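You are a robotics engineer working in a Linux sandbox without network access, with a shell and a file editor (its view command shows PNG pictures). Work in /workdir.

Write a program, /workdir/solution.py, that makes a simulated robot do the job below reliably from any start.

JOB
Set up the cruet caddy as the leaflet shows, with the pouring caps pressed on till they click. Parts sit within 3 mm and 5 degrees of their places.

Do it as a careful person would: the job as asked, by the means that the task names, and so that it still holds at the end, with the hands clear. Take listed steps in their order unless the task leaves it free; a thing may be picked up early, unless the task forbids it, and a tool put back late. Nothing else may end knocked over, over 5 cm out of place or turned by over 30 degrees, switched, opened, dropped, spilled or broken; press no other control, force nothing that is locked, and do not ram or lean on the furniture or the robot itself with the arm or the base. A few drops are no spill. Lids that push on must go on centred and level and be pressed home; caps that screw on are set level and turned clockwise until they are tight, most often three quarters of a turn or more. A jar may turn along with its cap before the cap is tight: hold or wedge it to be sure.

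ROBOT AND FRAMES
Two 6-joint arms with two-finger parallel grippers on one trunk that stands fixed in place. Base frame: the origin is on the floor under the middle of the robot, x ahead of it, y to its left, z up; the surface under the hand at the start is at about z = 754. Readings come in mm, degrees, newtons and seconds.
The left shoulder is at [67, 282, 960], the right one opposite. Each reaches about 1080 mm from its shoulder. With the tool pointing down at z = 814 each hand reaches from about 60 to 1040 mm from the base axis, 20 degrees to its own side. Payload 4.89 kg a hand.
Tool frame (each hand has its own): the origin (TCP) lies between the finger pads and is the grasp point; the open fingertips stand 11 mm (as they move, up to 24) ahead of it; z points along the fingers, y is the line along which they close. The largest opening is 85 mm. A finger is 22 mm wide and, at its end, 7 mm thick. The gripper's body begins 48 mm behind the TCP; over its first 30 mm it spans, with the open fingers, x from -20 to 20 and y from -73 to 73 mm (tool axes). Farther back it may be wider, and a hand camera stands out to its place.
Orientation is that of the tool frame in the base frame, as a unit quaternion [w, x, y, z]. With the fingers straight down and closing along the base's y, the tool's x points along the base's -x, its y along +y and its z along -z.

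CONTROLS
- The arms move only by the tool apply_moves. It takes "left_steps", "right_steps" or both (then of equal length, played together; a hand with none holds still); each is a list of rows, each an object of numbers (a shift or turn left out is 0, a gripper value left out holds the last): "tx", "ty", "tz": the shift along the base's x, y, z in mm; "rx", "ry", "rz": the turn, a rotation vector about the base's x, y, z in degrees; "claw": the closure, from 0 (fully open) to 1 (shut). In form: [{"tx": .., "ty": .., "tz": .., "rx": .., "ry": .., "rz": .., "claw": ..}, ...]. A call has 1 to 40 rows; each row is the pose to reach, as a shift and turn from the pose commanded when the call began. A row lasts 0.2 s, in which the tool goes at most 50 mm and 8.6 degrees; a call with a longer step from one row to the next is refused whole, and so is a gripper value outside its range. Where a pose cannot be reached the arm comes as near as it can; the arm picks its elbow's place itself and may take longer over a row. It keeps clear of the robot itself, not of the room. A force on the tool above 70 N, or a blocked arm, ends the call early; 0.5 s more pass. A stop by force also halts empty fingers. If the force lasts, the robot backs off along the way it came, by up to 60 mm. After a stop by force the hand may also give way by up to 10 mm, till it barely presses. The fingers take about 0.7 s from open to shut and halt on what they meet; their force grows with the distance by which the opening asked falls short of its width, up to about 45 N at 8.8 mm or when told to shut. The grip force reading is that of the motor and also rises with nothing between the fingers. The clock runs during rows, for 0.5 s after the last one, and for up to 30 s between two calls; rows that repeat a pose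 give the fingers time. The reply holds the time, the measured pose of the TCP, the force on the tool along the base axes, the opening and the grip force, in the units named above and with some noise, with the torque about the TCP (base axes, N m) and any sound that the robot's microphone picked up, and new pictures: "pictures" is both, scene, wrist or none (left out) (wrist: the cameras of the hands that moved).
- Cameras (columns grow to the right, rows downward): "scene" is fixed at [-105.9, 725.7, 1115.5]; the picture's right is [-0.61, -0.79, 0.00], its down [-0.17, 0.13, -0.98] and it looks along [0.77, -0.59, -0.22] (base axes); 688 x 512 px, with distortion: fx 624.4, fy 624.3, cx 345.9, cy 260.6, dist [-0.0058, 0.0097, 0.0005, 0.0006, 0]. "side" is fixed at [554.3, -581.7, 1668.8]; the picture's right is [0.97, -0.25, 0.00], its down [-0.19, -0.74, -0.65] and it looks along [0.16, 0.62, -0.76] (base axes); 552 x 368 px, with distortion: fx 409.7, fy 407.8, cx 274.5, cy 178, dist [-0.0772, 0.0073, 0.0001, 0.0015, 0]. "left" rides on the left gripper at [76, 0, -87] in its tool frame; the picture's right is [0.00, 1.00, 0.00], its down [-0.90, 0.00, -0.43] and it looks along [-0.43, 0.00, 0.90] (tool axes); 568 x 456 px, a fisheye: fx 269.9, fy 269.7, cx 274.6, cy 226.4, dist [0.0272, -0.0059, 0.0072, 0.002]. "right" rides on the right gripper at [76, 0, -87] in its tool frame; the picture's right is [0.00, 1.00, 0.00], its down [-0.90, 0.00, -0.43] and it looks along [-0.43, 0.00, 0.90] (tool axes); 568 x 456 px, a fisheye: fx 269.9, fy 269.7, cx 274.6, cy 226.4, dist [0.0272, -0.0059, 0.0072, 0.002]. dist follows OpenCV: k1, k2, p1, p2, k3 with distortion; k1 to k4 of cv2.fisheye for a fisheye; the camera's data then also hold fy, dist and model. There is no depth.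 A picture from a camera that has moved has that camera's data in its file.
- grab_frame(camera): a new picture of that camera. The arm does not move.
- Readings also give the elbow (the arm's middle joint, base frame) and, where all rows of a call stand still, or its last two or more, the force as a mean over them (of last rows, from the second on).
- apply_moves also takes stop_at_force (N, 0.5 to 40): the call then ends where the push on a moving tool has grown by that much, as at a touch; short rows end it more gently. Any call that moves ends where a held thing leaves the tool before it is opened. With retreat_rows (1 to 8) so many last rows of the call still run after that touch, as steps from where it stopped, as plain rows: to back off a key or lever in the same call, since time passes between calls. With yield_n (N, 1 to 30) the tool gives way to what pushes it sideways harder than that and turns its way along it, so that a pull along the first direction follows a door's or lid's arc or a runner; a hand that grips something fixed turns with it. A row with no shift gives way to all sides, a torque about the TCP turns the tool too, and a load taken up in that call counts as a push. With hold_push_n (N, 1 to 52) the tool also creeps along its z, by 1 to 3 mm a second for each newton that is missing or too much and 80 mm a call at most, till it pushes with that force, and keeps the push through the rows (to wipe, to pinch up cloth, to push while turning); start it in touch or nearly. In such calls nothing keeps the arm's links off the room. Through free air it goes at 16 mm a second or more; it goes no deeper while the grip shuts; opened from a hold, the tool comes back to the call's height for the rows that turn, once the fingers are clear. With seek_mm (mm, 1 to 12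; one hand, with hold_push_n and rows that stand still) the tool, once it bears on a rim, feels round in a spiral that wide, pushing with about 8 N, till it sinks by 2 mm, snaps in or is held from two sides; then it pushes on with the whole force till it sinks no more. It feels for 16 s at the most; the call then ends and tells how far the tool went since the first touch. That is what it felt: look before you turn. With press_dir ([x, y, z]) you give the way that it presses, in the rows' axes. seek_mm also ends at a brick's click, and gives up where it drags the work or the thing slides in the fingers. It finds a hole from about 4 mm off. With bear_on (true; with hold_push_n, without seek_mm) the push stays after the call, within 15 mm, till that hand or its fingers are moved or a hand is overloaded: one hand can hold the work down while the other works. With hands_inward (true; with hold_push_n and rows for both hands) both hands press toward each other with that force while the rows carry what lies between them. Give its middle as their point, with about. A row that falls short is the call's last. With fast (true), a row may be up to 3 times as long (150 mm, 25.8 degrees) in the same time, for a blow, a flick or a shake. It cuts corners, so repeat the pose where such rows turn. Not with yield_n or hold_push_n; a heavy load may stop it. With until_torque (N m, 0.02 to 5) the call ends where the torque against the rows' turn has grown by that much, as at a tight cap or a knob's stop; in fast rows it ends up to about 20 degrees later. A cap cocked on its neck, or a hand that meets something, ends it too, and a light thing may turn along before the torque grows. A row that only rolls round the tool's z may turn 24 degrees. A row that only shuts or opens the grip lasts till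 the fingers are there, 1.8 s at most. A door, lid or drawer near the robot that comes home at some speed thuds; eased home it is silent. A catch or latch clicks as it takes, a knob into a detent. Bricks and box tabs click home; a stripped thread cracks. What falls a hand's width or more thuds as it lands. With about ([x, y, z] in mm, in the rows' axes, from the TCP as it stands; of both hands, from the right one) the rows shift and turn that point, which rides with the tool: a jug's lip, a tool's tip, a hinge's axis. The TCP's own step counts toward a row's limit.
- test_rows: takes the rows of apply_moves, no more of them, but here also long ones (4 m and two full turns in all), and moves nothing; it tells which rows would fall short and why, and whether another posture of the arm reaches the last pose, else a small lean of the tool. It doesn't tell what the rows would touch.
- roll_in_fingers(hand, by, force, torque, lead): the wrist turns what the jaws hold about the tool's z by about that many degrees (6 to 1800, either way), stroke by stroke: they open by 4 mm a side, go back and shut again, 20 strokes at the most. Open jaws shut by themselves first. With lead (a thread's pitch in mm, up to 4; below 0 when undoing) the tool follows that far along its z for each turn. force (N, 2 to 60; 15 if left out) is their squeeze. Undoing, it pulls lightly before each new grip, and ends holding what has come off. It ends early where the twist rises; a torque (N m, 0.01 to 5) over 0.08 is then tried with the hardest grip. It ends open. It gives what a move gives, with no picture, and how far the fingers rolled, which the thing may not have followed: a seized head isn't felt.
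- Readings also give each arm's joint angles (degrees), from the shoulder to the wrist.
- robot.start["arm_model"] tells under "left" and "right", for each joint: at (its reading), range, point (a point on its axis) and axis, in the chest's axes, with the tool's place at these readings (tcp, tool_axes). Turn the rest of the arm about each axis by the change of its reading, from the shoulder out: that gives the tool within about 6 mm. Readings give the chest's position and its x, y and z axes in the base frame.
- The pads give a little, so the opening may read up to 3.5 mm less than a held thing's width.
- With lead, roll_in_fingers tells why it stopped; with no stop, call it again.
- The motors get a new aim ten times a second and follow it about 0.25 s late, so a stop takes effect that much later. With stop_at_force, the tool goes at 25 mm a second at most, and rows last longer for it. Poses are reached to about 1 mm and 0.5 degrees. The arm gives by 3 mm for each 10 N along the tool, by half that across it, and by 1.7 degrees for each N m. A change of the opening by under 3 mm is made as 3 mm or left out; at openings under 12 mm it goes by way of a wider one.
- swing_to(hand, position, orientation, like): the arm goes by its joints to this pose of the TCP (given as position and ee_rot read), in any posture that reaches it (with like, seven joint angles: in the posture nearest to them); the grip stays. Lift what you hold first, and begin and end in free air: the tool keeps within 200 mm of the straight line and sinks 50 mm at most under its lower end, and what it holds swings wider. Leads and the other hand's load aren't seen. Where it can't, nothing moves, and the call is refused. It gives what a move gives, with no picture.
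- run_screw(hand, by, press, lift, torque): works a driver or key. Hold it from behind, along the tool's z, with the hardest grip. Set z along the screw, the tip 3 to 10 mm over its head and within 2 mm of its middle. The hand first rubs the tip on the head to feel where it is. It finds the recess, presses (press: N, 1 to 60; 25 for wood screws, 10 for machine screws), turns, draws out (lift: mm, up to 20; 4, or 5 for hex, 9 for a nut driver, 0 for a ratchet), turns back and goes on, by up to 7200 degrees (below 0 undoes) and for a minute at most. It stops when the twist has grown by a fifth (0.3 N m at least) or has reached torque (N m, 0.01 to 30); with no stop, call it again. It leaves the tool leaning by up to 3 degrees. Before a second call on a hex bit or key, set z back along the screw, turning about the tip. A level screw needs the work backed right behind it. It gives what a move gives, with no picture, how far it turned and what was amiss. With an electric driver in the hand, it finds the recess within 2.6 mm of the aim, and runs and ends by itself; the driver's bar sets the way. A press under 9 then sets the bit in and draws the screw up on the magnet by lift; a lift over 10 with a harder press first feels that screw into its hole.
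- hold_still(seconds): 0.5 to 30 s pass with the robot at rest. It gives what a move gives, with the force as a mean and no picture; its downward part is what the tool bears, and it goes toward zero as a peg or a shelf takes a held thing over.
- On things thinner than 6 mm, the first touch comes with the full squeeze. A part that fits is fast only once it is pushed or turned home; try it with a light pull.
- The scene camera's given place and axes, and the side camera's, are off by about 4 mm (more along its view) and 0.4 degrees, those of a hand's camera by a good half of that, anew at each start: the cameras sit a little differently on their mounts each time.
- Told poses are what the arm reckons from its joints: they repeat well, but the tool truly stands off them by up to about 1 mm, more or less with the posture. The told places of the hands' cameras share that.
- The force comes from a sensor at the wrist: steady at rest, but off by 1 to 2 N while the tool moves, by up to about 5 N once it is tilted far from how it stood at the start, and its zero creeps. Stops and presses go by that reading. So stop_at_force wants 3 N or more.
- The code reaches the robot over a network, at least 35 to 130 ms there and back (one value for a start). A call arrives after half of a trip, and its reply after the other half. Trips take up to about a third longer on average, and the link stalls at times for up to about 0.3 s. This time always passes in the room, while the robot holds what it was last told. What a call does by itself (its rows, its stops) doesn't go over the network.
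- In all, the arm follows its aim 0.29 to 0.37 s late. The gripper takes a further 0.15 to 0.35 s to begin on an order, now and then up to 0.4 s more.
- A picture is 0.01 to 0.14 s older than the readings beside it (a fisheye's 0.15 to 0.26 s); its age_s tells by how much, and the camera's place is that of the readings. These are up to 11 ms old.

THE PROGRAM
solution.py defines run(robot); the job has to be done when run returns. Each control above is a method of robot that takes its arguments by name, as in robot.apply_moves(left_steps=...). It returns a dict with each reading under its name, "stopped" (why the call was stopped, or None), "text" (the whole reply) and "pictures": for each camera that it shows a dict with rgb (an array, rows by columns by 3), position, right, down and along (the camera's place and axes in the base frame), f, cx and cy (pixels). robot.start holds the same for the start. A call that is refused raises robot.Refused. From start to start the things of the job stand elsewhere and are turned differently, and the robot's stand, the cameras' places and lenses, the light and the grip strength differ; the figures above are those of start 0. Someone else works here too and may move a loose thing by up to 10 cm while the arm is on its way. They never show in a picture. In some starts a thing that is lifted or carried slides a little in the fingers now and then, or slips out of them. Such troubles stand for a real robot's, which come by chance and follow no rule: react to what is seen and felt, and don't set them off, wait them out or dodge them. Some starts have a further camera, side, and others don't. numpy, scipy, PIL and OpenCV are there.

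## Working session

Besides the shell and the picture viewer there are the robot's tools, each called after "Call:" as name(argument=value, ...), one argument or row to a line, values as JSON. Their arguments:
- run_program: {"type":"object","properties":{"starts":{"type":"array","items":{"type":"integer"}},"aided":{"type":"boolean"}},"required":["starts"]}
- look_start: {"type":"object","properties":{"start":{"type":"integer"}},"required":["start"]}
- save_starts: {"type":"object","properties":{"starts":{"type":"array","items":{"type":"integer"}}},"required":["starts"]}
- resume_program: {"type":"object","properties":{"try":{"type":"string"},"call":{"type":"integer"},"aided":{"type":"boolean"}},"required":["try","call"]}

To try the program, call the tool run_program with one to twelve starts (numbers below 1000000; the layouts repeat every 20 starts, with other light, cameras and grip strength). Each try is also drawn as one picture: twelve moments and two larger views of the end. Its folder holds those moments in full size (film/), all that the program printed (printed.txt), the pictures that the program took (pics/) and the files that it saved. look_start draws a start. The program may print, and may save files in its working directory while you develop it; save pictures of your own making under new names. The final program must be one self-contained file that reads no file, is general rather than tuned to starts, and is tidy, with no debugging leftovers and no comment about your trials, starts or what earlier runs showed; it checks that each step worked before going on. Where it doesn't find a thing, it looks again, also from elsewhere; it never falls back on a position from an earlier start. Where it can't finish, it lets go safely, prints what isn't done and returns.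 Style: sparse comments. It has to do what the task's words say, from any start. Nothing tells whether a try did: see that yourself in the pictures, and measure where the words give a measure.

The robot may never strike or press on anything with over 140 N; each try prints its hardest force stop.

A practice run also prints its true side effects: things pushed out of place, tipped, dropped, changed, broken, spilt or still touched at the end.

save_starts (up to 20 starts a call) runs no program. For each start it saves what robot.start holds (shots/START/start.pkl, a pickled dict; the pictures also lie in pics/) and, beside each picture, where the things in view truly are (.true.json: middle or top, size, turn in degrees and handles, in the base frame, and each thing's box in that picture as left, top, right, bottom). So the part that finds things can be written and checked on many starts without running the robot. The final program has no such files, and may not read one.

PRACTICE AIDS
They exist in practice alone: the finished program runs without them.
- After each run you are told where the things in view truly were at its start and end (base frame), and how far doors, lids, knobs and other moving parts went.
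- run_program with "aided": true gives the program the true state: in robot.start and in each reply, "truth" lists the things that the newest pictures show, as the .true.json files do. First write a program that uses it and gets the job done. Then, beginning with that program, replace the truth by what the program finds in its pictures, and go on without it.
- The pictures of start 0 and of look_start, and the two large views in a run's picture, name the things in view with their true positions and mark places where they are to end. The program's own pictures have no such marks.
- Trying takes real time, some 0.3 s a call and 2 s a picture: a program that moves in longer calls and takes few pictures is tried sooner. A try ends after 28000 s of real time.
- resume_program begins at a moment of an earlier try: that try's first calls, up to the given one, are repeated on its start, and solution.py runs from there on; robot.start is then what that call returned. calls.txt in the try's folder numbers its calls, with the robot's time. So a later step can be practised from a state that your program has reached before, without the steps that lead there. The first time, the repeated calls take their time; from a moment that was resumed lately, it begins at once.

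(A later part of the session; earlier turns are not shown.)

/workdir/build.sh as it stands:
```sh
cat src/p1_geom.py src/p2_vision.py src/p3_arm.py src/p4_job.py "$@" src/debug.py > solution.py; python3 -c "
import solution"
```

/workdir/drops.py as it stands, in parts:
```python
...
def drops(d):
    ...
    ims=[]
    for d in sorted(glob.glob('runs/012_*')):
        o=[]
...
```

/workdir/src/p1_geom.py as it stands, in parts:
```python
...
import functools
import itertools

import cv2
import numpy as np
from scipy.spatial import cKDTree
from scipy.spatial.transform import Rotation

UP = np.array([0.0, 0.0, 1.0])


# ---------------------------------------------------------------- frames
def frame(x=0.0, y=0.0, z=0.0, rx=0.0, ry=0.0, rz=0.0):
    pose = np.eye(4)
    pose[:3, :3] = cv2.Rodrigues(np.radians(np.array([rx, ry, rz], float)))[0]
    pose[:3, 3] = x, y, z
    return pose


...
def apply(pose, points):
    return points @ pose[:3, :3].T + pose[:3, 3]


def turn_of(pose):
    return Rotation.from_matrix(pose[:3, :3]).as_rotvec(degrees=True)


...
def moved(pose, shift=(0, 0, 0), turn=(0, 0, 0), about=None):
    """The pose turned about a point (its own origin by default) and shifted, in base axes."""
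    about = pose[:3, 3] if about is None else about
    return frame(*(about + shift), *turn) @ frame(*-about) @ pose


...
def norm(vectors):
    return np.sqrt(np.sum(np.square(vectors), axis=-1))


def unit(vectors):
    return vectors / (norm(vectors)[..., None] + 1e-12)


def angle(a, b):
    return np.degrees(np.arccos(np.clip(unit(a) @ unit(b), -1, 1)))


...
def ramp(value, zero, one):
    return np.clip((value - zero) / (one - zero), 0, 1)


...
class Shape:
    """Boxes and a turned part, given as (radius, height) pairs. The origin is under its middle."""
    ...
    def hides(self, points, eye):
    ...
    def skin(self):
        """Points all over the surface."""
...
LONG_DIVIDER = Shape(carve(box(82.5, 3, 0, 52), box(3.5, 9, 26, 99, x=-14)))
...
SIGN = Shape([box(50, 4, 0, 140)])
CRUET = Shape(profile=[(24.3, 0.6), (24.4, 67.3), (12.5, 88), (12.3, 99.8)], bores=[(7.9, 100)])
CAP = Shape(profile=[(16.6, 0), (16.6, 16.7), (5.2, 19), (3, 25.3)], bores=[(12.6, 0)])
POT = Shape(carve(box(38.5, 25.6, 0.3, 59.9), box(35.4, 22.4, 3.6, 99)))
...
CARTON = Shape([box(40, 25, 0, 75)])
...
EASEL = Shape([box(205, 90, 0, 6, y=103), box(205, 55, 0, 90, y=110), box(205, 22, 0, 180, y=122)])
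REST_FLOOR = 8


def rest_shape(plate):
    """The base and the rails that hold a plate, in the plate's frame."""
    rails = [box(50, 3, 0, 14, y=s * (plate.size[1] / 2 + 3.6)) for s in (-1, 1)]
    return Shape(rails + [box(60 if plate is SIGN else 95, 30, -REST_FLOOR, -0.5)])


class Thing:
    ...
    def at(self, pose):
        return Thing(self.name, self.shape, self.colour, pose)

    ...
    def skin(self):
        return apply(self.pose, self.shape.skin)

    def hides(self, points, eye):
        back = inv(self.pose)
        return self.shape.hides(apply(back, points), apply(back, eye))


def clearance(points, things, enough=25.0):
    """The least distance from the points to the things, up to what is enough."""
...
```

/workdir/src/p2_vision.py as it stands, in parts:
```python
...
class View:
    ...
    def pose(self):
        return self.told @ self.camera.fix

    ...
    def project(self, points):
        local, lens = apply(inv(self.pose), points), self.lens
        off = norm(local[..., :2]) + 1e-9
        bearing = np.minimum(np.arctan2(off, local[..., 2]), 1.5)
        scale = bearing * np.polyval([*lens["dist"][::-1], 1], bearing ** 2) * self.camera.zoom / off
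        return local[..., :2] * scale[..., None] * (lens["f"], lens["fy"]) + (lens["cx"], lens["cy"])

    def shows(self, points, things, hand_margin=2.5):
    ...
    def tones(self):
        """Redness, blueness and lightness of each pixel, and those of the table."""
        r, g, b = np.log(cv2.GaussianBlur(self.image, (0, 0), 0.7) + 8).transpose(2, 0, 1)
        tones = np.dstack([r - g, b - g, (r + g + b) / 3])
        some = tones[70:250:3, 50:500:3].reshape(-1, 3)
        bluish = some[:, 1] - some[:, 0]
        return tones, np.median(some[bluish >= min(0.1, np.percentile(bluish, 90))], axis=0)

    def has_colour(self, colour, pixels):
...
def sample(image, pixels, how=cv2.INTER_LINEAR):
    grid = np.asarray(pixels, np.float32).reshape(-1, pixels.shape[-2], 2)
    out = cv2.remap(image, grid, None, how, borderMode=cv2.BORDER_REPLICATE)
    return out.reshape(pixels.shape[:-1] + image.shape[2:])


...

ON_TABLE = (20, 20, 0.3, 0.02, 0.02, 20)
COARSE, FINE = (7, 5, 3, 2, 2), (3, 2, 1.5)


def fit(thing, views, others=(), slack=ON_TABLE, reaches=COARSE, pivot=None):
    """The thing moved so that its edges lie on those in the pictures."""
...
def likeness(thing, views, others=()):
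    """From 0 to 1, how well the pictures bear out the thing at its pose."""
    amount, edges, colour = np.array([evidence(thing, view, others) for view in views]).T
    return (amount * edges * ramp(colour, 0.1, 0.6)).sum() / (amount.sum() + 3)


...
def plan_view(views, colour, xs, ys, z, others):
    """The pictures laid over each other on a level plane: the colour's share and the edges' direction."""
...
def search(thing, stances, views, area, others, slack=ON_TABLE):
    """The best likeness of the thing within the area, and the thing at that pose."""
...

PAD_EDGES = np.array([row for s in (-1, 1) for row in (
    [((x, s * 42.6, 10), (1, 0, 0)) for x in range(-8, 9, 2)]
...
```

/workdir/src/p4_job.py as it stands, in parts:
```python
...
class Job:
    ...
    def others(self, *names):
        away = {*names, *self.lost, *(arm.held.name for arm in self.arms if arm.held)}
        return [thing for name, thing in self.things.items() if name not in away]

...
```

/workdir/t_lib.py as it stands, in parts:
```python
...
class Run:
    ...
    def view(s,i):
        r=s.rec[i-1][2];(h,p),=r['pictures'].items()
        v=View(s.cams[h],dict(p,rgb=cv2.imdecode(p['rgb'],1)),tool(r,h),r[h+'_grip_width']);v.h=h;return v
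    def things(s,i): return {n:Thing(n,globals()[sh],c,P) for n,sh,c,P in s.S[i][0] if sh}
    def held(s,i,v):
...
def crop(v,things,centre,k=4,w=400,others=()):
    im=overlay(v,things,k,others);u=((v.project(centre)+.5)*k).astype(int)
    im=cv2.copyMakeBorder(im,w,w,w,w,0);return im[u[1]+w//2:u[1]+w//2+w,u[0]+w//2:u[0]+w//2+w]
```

View /workdir/v/a.png

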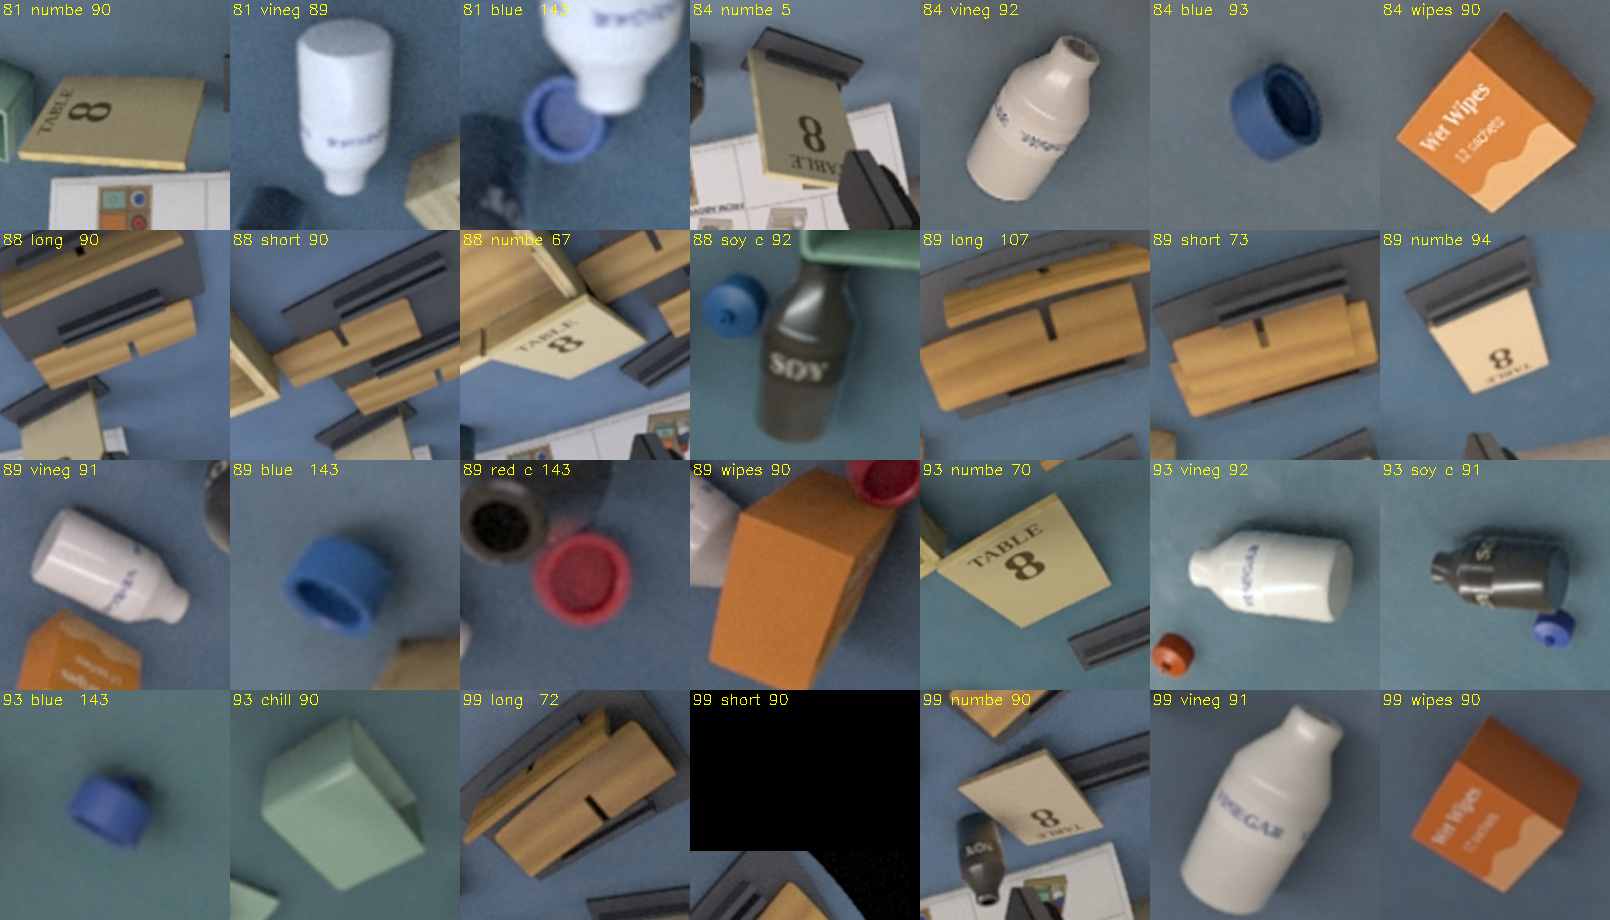

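```bash
cd /workdir && export OMP_NUM_THREADS=1 && python3 - <<'E'
s=open('src/p2_vision.py').read()
s=s.replace('''ON_TABLE = (20, 20, 0.3, 0.02, 0.02, 20)
''','''ON_TABLE = (20, 20, 0.3, 0.02, 0.02, 20)
FREE = (5, 5, 5, 8, 8, 8)
''')
s=s.replace('''PAD_EDGES = np''','''def fallen_proposals(thing, views, area, table, others, count=24, cell=4.0, crowd=1500):
    """Poses of any kind that lie within the space which shows the thing's colour from all sides."""
    xs, ys = (np.arange(low - thing.shape.radius, high + thing.shape.radius, cell) for low, high in area)
    cloud = np.array([plan_view(views, thing.colour, xs, ys, table + z, others)[..., 0] for z in np.arange(0, 130, cell)]).T
    cloud, corner, dice = cloud ** 2, (xs[0], ys[0], table), np.random.default_rng(0)
    points = 0.95 * dice.choice(thing.shape.skin - thing.shape.centre, 120)
    cells = dice.choice(cloud.size, crowd, p=(cloud ** 3 / np.sum(cloud ** 3)).ravel())
    centres = corner + cell * np.transpose(np.unravel_index(cells, cloud.shape))
    turns, scores = Rotation.from_quat(dice.normal(size=(crowd, 4))).as_matrix(), np.zeros(crowd)
    for step in np.geomspace(8, 0.7, 120):
        new_centres = centres + dice.normal(0, step, (crowd, 3))
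        new_turns = Rotation.from_rotvec(dice.normal(0, step / 25, (crowd, 3))).as_matrix() @ turns
        spots = (new_turns @ points.T + (new_centres - corner)[..., None]) / cell
        new_scores = map_coordinates(cloud, spots.transpose(1, 0, 2), order=1).mean(1)
        better = new_scores > scores
        centres[better], turns[better], scores[better] = new_centres[better], new_turns[better], new_scores[better]
    spreads = np.einsum("nij,jk,nlk->nil", turns, np.diag(thing.shape.size), turns).reshape(-1, 9)
    for _ in range(count):
        best = np.argmax(scores)
        yield frame(*centres[best], *turn_of(turns[best])) @ frame(*-thing.shape.centre)
        scores[np.hypot(norm(centres - centres[best]), norm(spreads - spreads[best]) / 2) < thing.shape.radius / 4] -= 1


def search_fallen(thing, views, area, table, others):
    """Like search, for a thing that may lie any way up and on top of others."""
    def rated(pose):
        near = sorted(views, key=lambda view: norm(view.eye - pose[:3, 3]))[:6]
        guess = fit(thing.at(pose), near, others, FREE)
        sunk = min(clearance(guess.skin, others, 0), guess.skin[:, 2].min() - table)
        return likeness(guess, near, others) * ramp(sunk, -12, -3), guess

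    _, rough = max(map(rated, fallen_proposals(thing, views, area, table, others)), key=first)
    turns = Rotation.create_group("O").as_rotvec(degrees=True) @ rough.pose[:3, :3].T
    return max((rated(moved(rough.pose, turn=turn, about=rough.centre)) for turn in turns), key=first)


PAD_EDGES = np''',1)
open('src/p2_vision.py','w').write(s)
s=open('src/p1_geom.py').read()
s=s.replace("import itertools\n","import itertools\nimport operator\n").replace("from scipy.spatial import cK","from scipy.ndimage import map_coordinates\nfrom scipy.spatial import cK").replace("UP = np.array([0.0, 0.0, 1.0])\n","UP = np.array([0.0, 0.0, 1.0])\nfirst = operator.itemgetter(0)\n")
open('src/p1_geom.py','w').write(s)
E
cat > t_fall.py <<'E'
from drops import *
from multiprocessing import Pool
def one(d):
    out=[];extra=[]
    for R,th,V,oth,xy,t in drops(d):
        if not t: continue
        t0=time.time();area=[(c-150,c+150) for c in xy];plate=th.colour=='wood'
        s0,f0=search(th,[frame(z=R.table+8*plate)],V,area,[o for o in oth+extra if not(plate and o.name.startswith('rest'))])
        s,f=search_fallen(th,V,area,R.table,oth+extra)
        e=norm(f.centre-t['centre']);tilt=angle(f.pose[:3,2],UP);ok=e<4 and abs(tilt-t['tilt'])<8
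        txt='%s %-6s true %3d got %3d err %5.1f L %.2f stand %.2f %s %.0fs'%(d[-2:],th.name[:6],t['tilt'],tilt,e,s,s0,'' if ok else 'BAD',time.time()-t0)
        im=None
        if not ok:
            im=np.hstack([crop(v,[f],np.array(t['centre']),3 if 'cap' in th.name else 1.4 if plate else 2,230,oth) for v in V[:2]]);cv2.putText(im,txt[:30],(2,14),0,.5,(0,255,255))
        if e<10: extra.append(f)
        out.append((txt,im,ok,t['tilt']>3,s,s0))
    return out
out=sum(Pool(2).map(one,sys.argv[1:] or sorted(glob.glob('runs/012_*'))),[])
for o in out:
    if not o[2] or o[3] and o[4]<o[5]+.08 or not o[3] and o[4]>o[5]+.08 or o[4]<.62: print(o[0])
print(sum(o[2] for o in out),len(out))
ims=[o[1] for o in out if o[1] is not None]
if ims:
    while len(ims)%3: ims.append(ims[0]*0)
    cv2.imwrite('v/a.png',np.vstack([np.hstack(ims[k:k+3]) for k in range(0,len(ims),3)]))
E
time python3 t_fall.py
```

```text
81 long d true   0 got  82 err 225.3 L 0.54 stand 0.80 BAD 4s
81 short  true   0 got   8 err  90.5 L 0.81 stand 0.87 BAD 3s
84 number true   5 got  87 err 363.4 L 0.60 stand 0.45 BAD 3s
84 blue c true  93 got  88 err   9.0 L 0.90 stand 0.59 BAD 3s
84 red ca true   0 got 141 err   3.1 L 0.58 stand 0.95 BAD 3s
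84 wipes  true  90 got  47 err 360.1 L 0.65 stand 0.51 BAD 3s
88 long d true  90 got  90 err 287.6 L 0.58 stand 0.50 BAD 3s
88 short  true  90 got  47 err 202.3 L 0.54 stand 0.65 BAD 3s
88 number true  67 got  58 err 134.8 L 0.46 stand 0.39 BAD 3s
88 soy cr true  92 got  89 err   2.2 L 0.57 stand 0.28  3s
88 wipes  true   0 got 179 err   1.0 L 0.95 stand 0.92 BAD 3s
88 pot li true   0 got   9 err 147.9 L 0.72 stand 0.91 BAD 4s
89 long d true 107 got  80 err 228.9 L 0.56 stand 0.69 BAD 4s
89 number true  94 got  81 err 305.8 L 0.61 stand 0.38 BAD 3s
89 blue c true 143 got 133 err   1.0 L 0.79 stand 0.65 BAD 2s
89 red ca true 143 got  38 err  11.4 L 0.85 stand 0.66 BAD 2s
93 long d true   0 got  63 err 257.8 L 0.61 stand 0.70 BAD 4s
93 short  true   0 got  54 err 246.9 L 0.60 stand 0.87 BAD 4s
93 number true  70 got  82 err 179.2 L 0.66 stand 0.48 BAD 4s
93 soy cr true  91 got 108 err  10.8 L 0.47 stand 0.23 BAD 3s
93 wipes  true   0 got 179 err   1.2 L 0.96 stand 0.96 BAD 3s
99 short  true  90 got 146 err 350.2 L 0.46 stand 0.57 BAD 3s
99 number true  90 got  93 err 267.5 L 0.50 stand 0.31 BAD 3s
99 red ca true   0 got   1 err   0.8 L 0.94 stand 0.62  3s
32 54
real	1m27.246s
user	2m49.312s
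sys	0m0.443s
```

View /workdir/v/a.png

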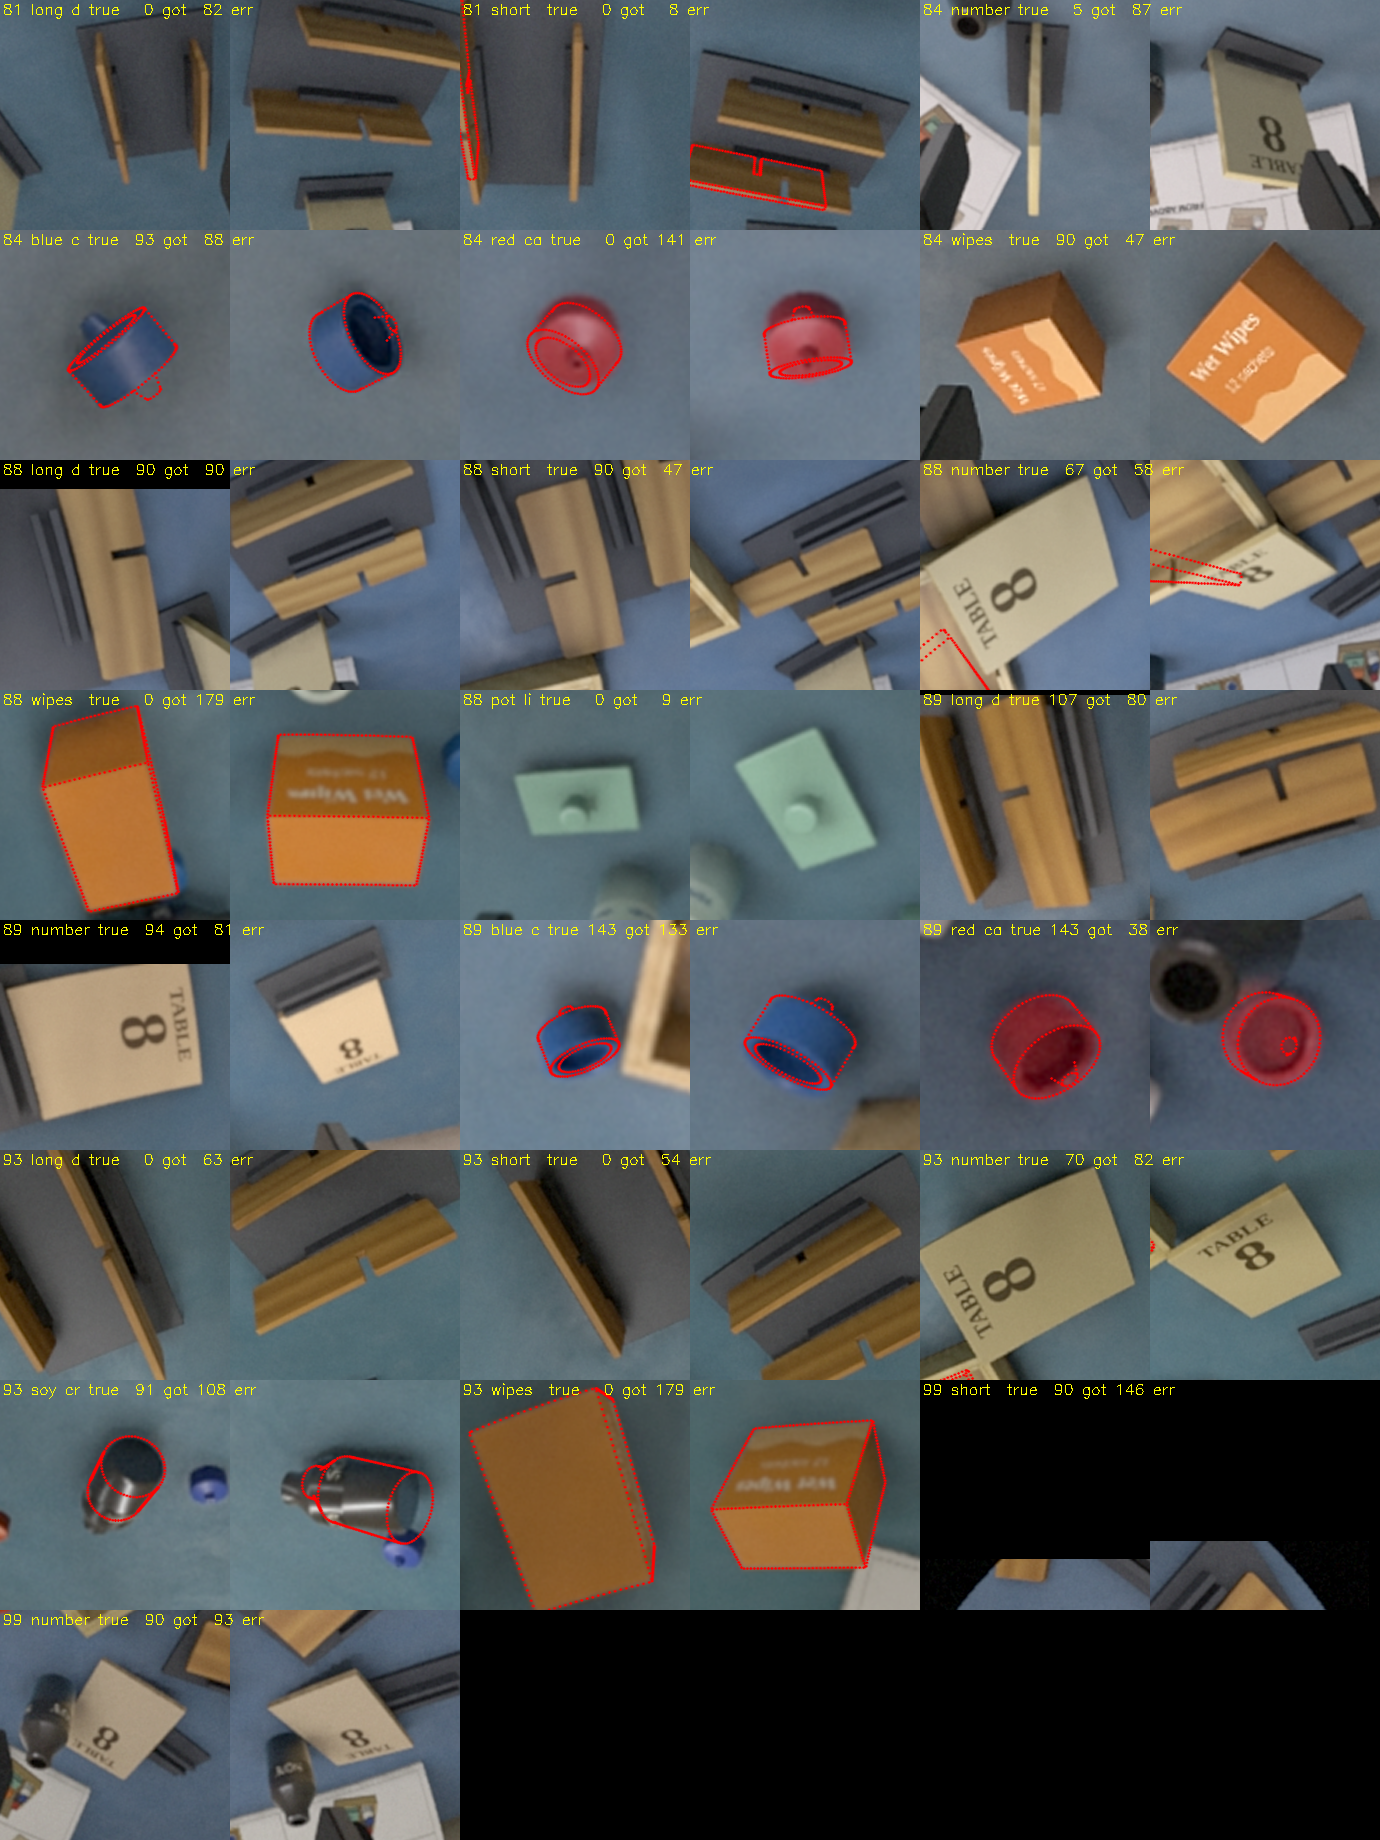

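```bash
cd /workdir && export OMP_NUM_THREADS=1 && cat > s.py <<'E'
from t_lib import *
R=Run('011_start75');V=[R.view(i) for i in (204,206,208,210,212)]
import itertools
th=Thing('c',CAP,'red');best=None
for yaw in range(0,360,20):
    f=fit(th.at(frame(693,-244,765,rz=yaw)@frame(rx=143)@frame(z=-12.6)),V,[],FREE);s=likeness(f,V)
    if not best or s>best[0]: best=s,f
print(best[0],best[1].centre,angle(best[1].pose[:3,2],UP))
for rb in (11.8,12.2,12.6,13,13.4,13.8):
    sh=Shape(profile=CAP.profile,bores=[(rb,0)]);f=fit(Thing('c',sh,'red',best[1].pose),V,[],FREE,FINE);print(rb,np.array([likeness(f,[v]) for v in V]),f.centre,angle(f.pose[:3,2],UP))
cv2.imwrite('v/a.png',np.hstack([crop(v,[best[1]],best[1].centre,k,300) for v,k in zip(V,(7,7,7,5,3.5))]))
E
python3 s.py
```

```text
0.8462880250574083 [ 693.48 -243.51  766.35] 144.799675363352
11.8 [0.75 0.78 0.8  0.74 0.77] [ 693.42 -243.41  766.41] 142.42669846552204
12.2 [0.79 0.82 0.84 0.76 0.78] [ 693.41 -243.49  766.28] 143.632254558461
12.6 [0.81 0.87 0.83 0.84 0.82] [ 693.37 -243.54  766.28] 145.10201986993553
13 [0.83 0.86 0.84 0.86 0.84] [ 693.41 -243.59  766.22] 145.16177040784729
13.4 [0.85 0.82 0.85 0.83 0.8 ] [ 693.39 -243.42  766.27] 145.07658201181738
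13.8 [0.82 0.79 0.87 0.8  0.84] [ 693.31 -243.32  766.36] 144.65752372154716
```

View /workdir/v/a.png

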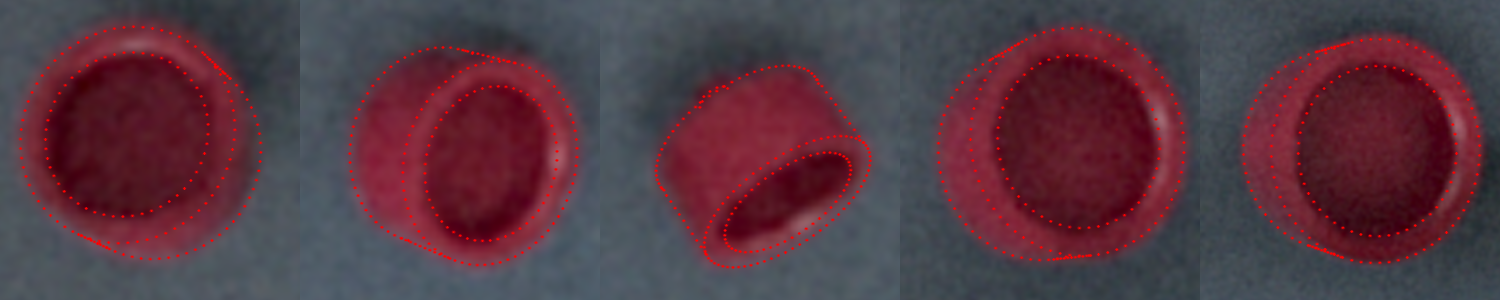

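```bash
cd /workdir && export OMP_NUM_THREADS=1 && python3 - <<'E'
s=open('src/p1_geom.py').read()
s=s.replace("bores=[(12.6, 0)]","bores=[(13, 0)]")
s=s.replace('''REST_FLOOR = 8
''','''REST_FLOOR = 8
# Pairs of a lighter and a darker spot that tell top from bottom: a cap's hollow, the print on the others.
MARKS = {
    CAP: [apply(frame(rz=yaw), np.array([(15, 0, -0.3), (10, 0, -0.3)])) for yaw in range(0, 360, 20)],
    CARTON: [[(x, y, 6), (x, y, 69)] for x in range(-30, 31, 6) for y in (-25.3, 25.3)],
    SIGN: [[(x, y, 140 - z), (x, y, z)] for x in range(-24, 25, 6) for y in (-4.3, 4.3) for z in range(90, 130, 6)],
}
''')
open('src/p1_geom.py','w').write(s)
s=open('src/p2_vision.py').read()
a=s.index('def fallen_proposals');b=s.index('PAD_EDGES = np')
s=s[:a]+'''def overlap(thing, view, others):
    """From 0 to 1, how well the thing's silhouette and the patch of its colour cover each other."""
    steps = np.linspace(-1.5, 1.5, 48) * thing.shape.radius
    ray = unit(thing.centre - view.eye)
    side = unit(np.cross(ray, view.pose[:3, 0]))
    screen = (thing.centre + steps[:, None, None] * side + steps[:, None] * np.cross(ray, side)).reshape(-1, 3)
    inside = thing.hides(2 * screen - view.eye, view.eye)
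    seen, colour = view.shows(screen, others), view.has_colour(thing.colour, view.project(screen))
    return (np.minimum(inside, colour)[seen].sum() + 5) / (np.maximum(inside, colour)[seen].sum() + 10)


def marks_shown(thing, views, others):
    """From -1 to 1, whether the thing is lighter and darker where it should be."""
    contrasts = [0.0]
    for view in views if thing.shape in MARKS else ():
        pairs = apply(thing.pose, np.array(MARKS[thing.shape]))
        seen = view.shows(pairs.reshape(-1, 3), [thing, *others]).reshape(-1, 2).all(1)
        contrasts += list(sample(view.tones[0], view.project(pairs))[seen, :, 2] @ (1, -1))
    return np.tanh(np.mean(contrasts) / 0.15)


def colour_cloud(colour, views, xs, ys, zs, others):
    """For each cell of a grid, how well all views show the colour there, and not as that of a known thing."""
    cloud = np.array([plan_view(views, colour, xs, ys, z, others)[..., 0] for z in zs]).T ** 2
    cells = np.nonzero(cloud > 0.1)
    points = np.c_[xs[cells[0]], ys[cells[1]], zs[cells[2]]]
    for view, other in itertools.product(views, others):
        if other.colour in (colour, "wood"):
            cloud[cells] *= 1 - other.hides(2 * points - view.eye, view.eye) / (len(views) + 1)
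    return cloud + 1e-3


def fallen_proposals(thing, views, area, table, others, count=40, cell=4.0, crowd=2000):
    """Poses of any kind that lie within the cloud of the thing's colour, found by random hill climbing."""
    axes = [np.arange(low - 60, high + 60, cell) for low, high in area] + [np.arange(table, table + 150, cell)]
    cloud, corner = colour_cloud(thing.colour, views, *axes, others), [axis[0] for axis in axes]
    dice, odds = np.random.default_rng(0), np.float64(cloud).ravel() ** 3
    points = 0.95 * dice.choice(thing.shape.skin - thing.shape.centre, 120)
    centres = corner + cell * np.c_[np.unravel_index(dice.choice(odds.size, crowd, p=odds / odds.sum()), cloud.shape)]
    turns, scores = Rotation.from_quat(dice.normal(size=(crowd, 4))).as_matrix(), np.zeros(crowd)
    for step in np.geomspace(8, 0.7, 150):
        new_centres = centres + dice.normal(0, step, (crowd, 3))
        new_turns = Rotation.from_rotvec(dice.normal(0, step / 25, (crowd, 3))).as_matrix() @ turns
        spots = (new_turns @ points.T + (new_centres - corner)[..., None]) / cell
        new_scores = map_coordinates(cloud, spots.transpose(1, 0, 2), order=1).mean(1)
        better = new_scores > scores
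        centres[better], turns[better], scores[better] = new_centres[better], new_turns[better], new_scores[better]
    spreads = (turns * thing.shape.size @ turns.transpose(0, 2, 1)).reshape(-1, 9)
    for _ in range(count):
        best = np.argmax(scores)
        yield frame(*centres[best], *turn_of(turns[best])) @ frame(*-thing.shape.centre)
        scores[np.hypot(norm(centres - centres[best]), norm(spreads - spreads[best]) / 2) < thing.shape.radius / 5] -= 1


def search_fallen(thing, views, area, table, others, also=None):
    """Like search, for a thing that may lie any way up and on top of others."""
    def near(guess):
        return sorted(views, key=lambda view: norm(view.eye - guess.centre))[:6]

    def fitted(poses):
        return [fit(guess, near(guess), others, FREE) for guess in map(thing.at, poses)]

    def rank(guess):
        sunk = min(clearance(guess.skin, others, 0), guess.skin[:, 2].min() - table)
        return (likeness(guess, near(guess), others) + 0.2 * marks_shown(guess, near(guess), others)
                + 0.5 * np.mean([overlap(guess, view, others) for view in near(guess)]) - ramp(sunk, -3, -15))

    best = max(fitted(fallen_proposals(thing, views, area, table, others)) + [also] * bool(also), key=rank)
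    for _ in range(2):
        turns = Rotation.create_group("O").as_rotvec(degrees=True) @ best.pose[:3, :3].T
        best = max(fitted(moved(best.pose, turn=turn, about=best.skin.mean(0)) for turn in turns), key=rank)
    return likeness(best, near(best), others), best


'''+s[b:]
open('src/p2_vision.py','w').write(s)
s=open('t_fall.py').read()
s=s.replace("R.table,oth+extra)","R.table,oth+extra,f0)").replace("        t0=time","        for o in oth:\n            if o.name.startswith('rest'): o.colour='black'\n        t0=time")
open('t_fall.py','w').write(s)
s=open('t_lib.py').read()
s=s.replace("def things(s,i): return {n:Thing(n,globals()[sh],c,P) for n,sh,c,P in s.S[i][0] if sh}","def things(s,i): return {n:Thing(n,globals()[sh] if sh else rest_shape(SIGN if 'sign' in n else LONG_DIVIDER),c,P) for n,sh,c,P in s.S[i][0]}")
open('t_lib.py','w').write(s)
E
time python3 t_fall.py
```

```text
81 long d true   0 got   0 err   1.1 L 0.92 stand 0.80  7s
81 short  true   0 got   0 err   0.6 L 0.97 stand 0.87  7s
84 long d true   0 got   0 err   1.2 L 0.96 stand 0.84  7s
84 short  true   0 got   0 err   0.7 L 0.98 stand 0.88  7s
89 blue c true 143 got 133 err   1.0 L 0.81 stand 0.65 BAD 7s
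89 wipes  true  90 got 176 err   1.0 L 0.78 stand 0.63 BAD 7s
93 long d true   0 got   0 err   1.3 L 0.96 stand 0.70  8s
93 short  true   0 got   0 err   1.1 L 0.97 stand 0.87  7s
93 soy cr true  91 got  85 err   7.2 L 0.69 stand 0.23 BAD 7s
99 short  true  90 got  10 err 373.9 L 0.66 stand 0.57 BAD 8s
99 red ca true   0 got   1 err   0.8 L 0.94 stand 0.62  8s
50 54
real	3m26.077s
user	6m47.798s
sys	0m0.756s
```

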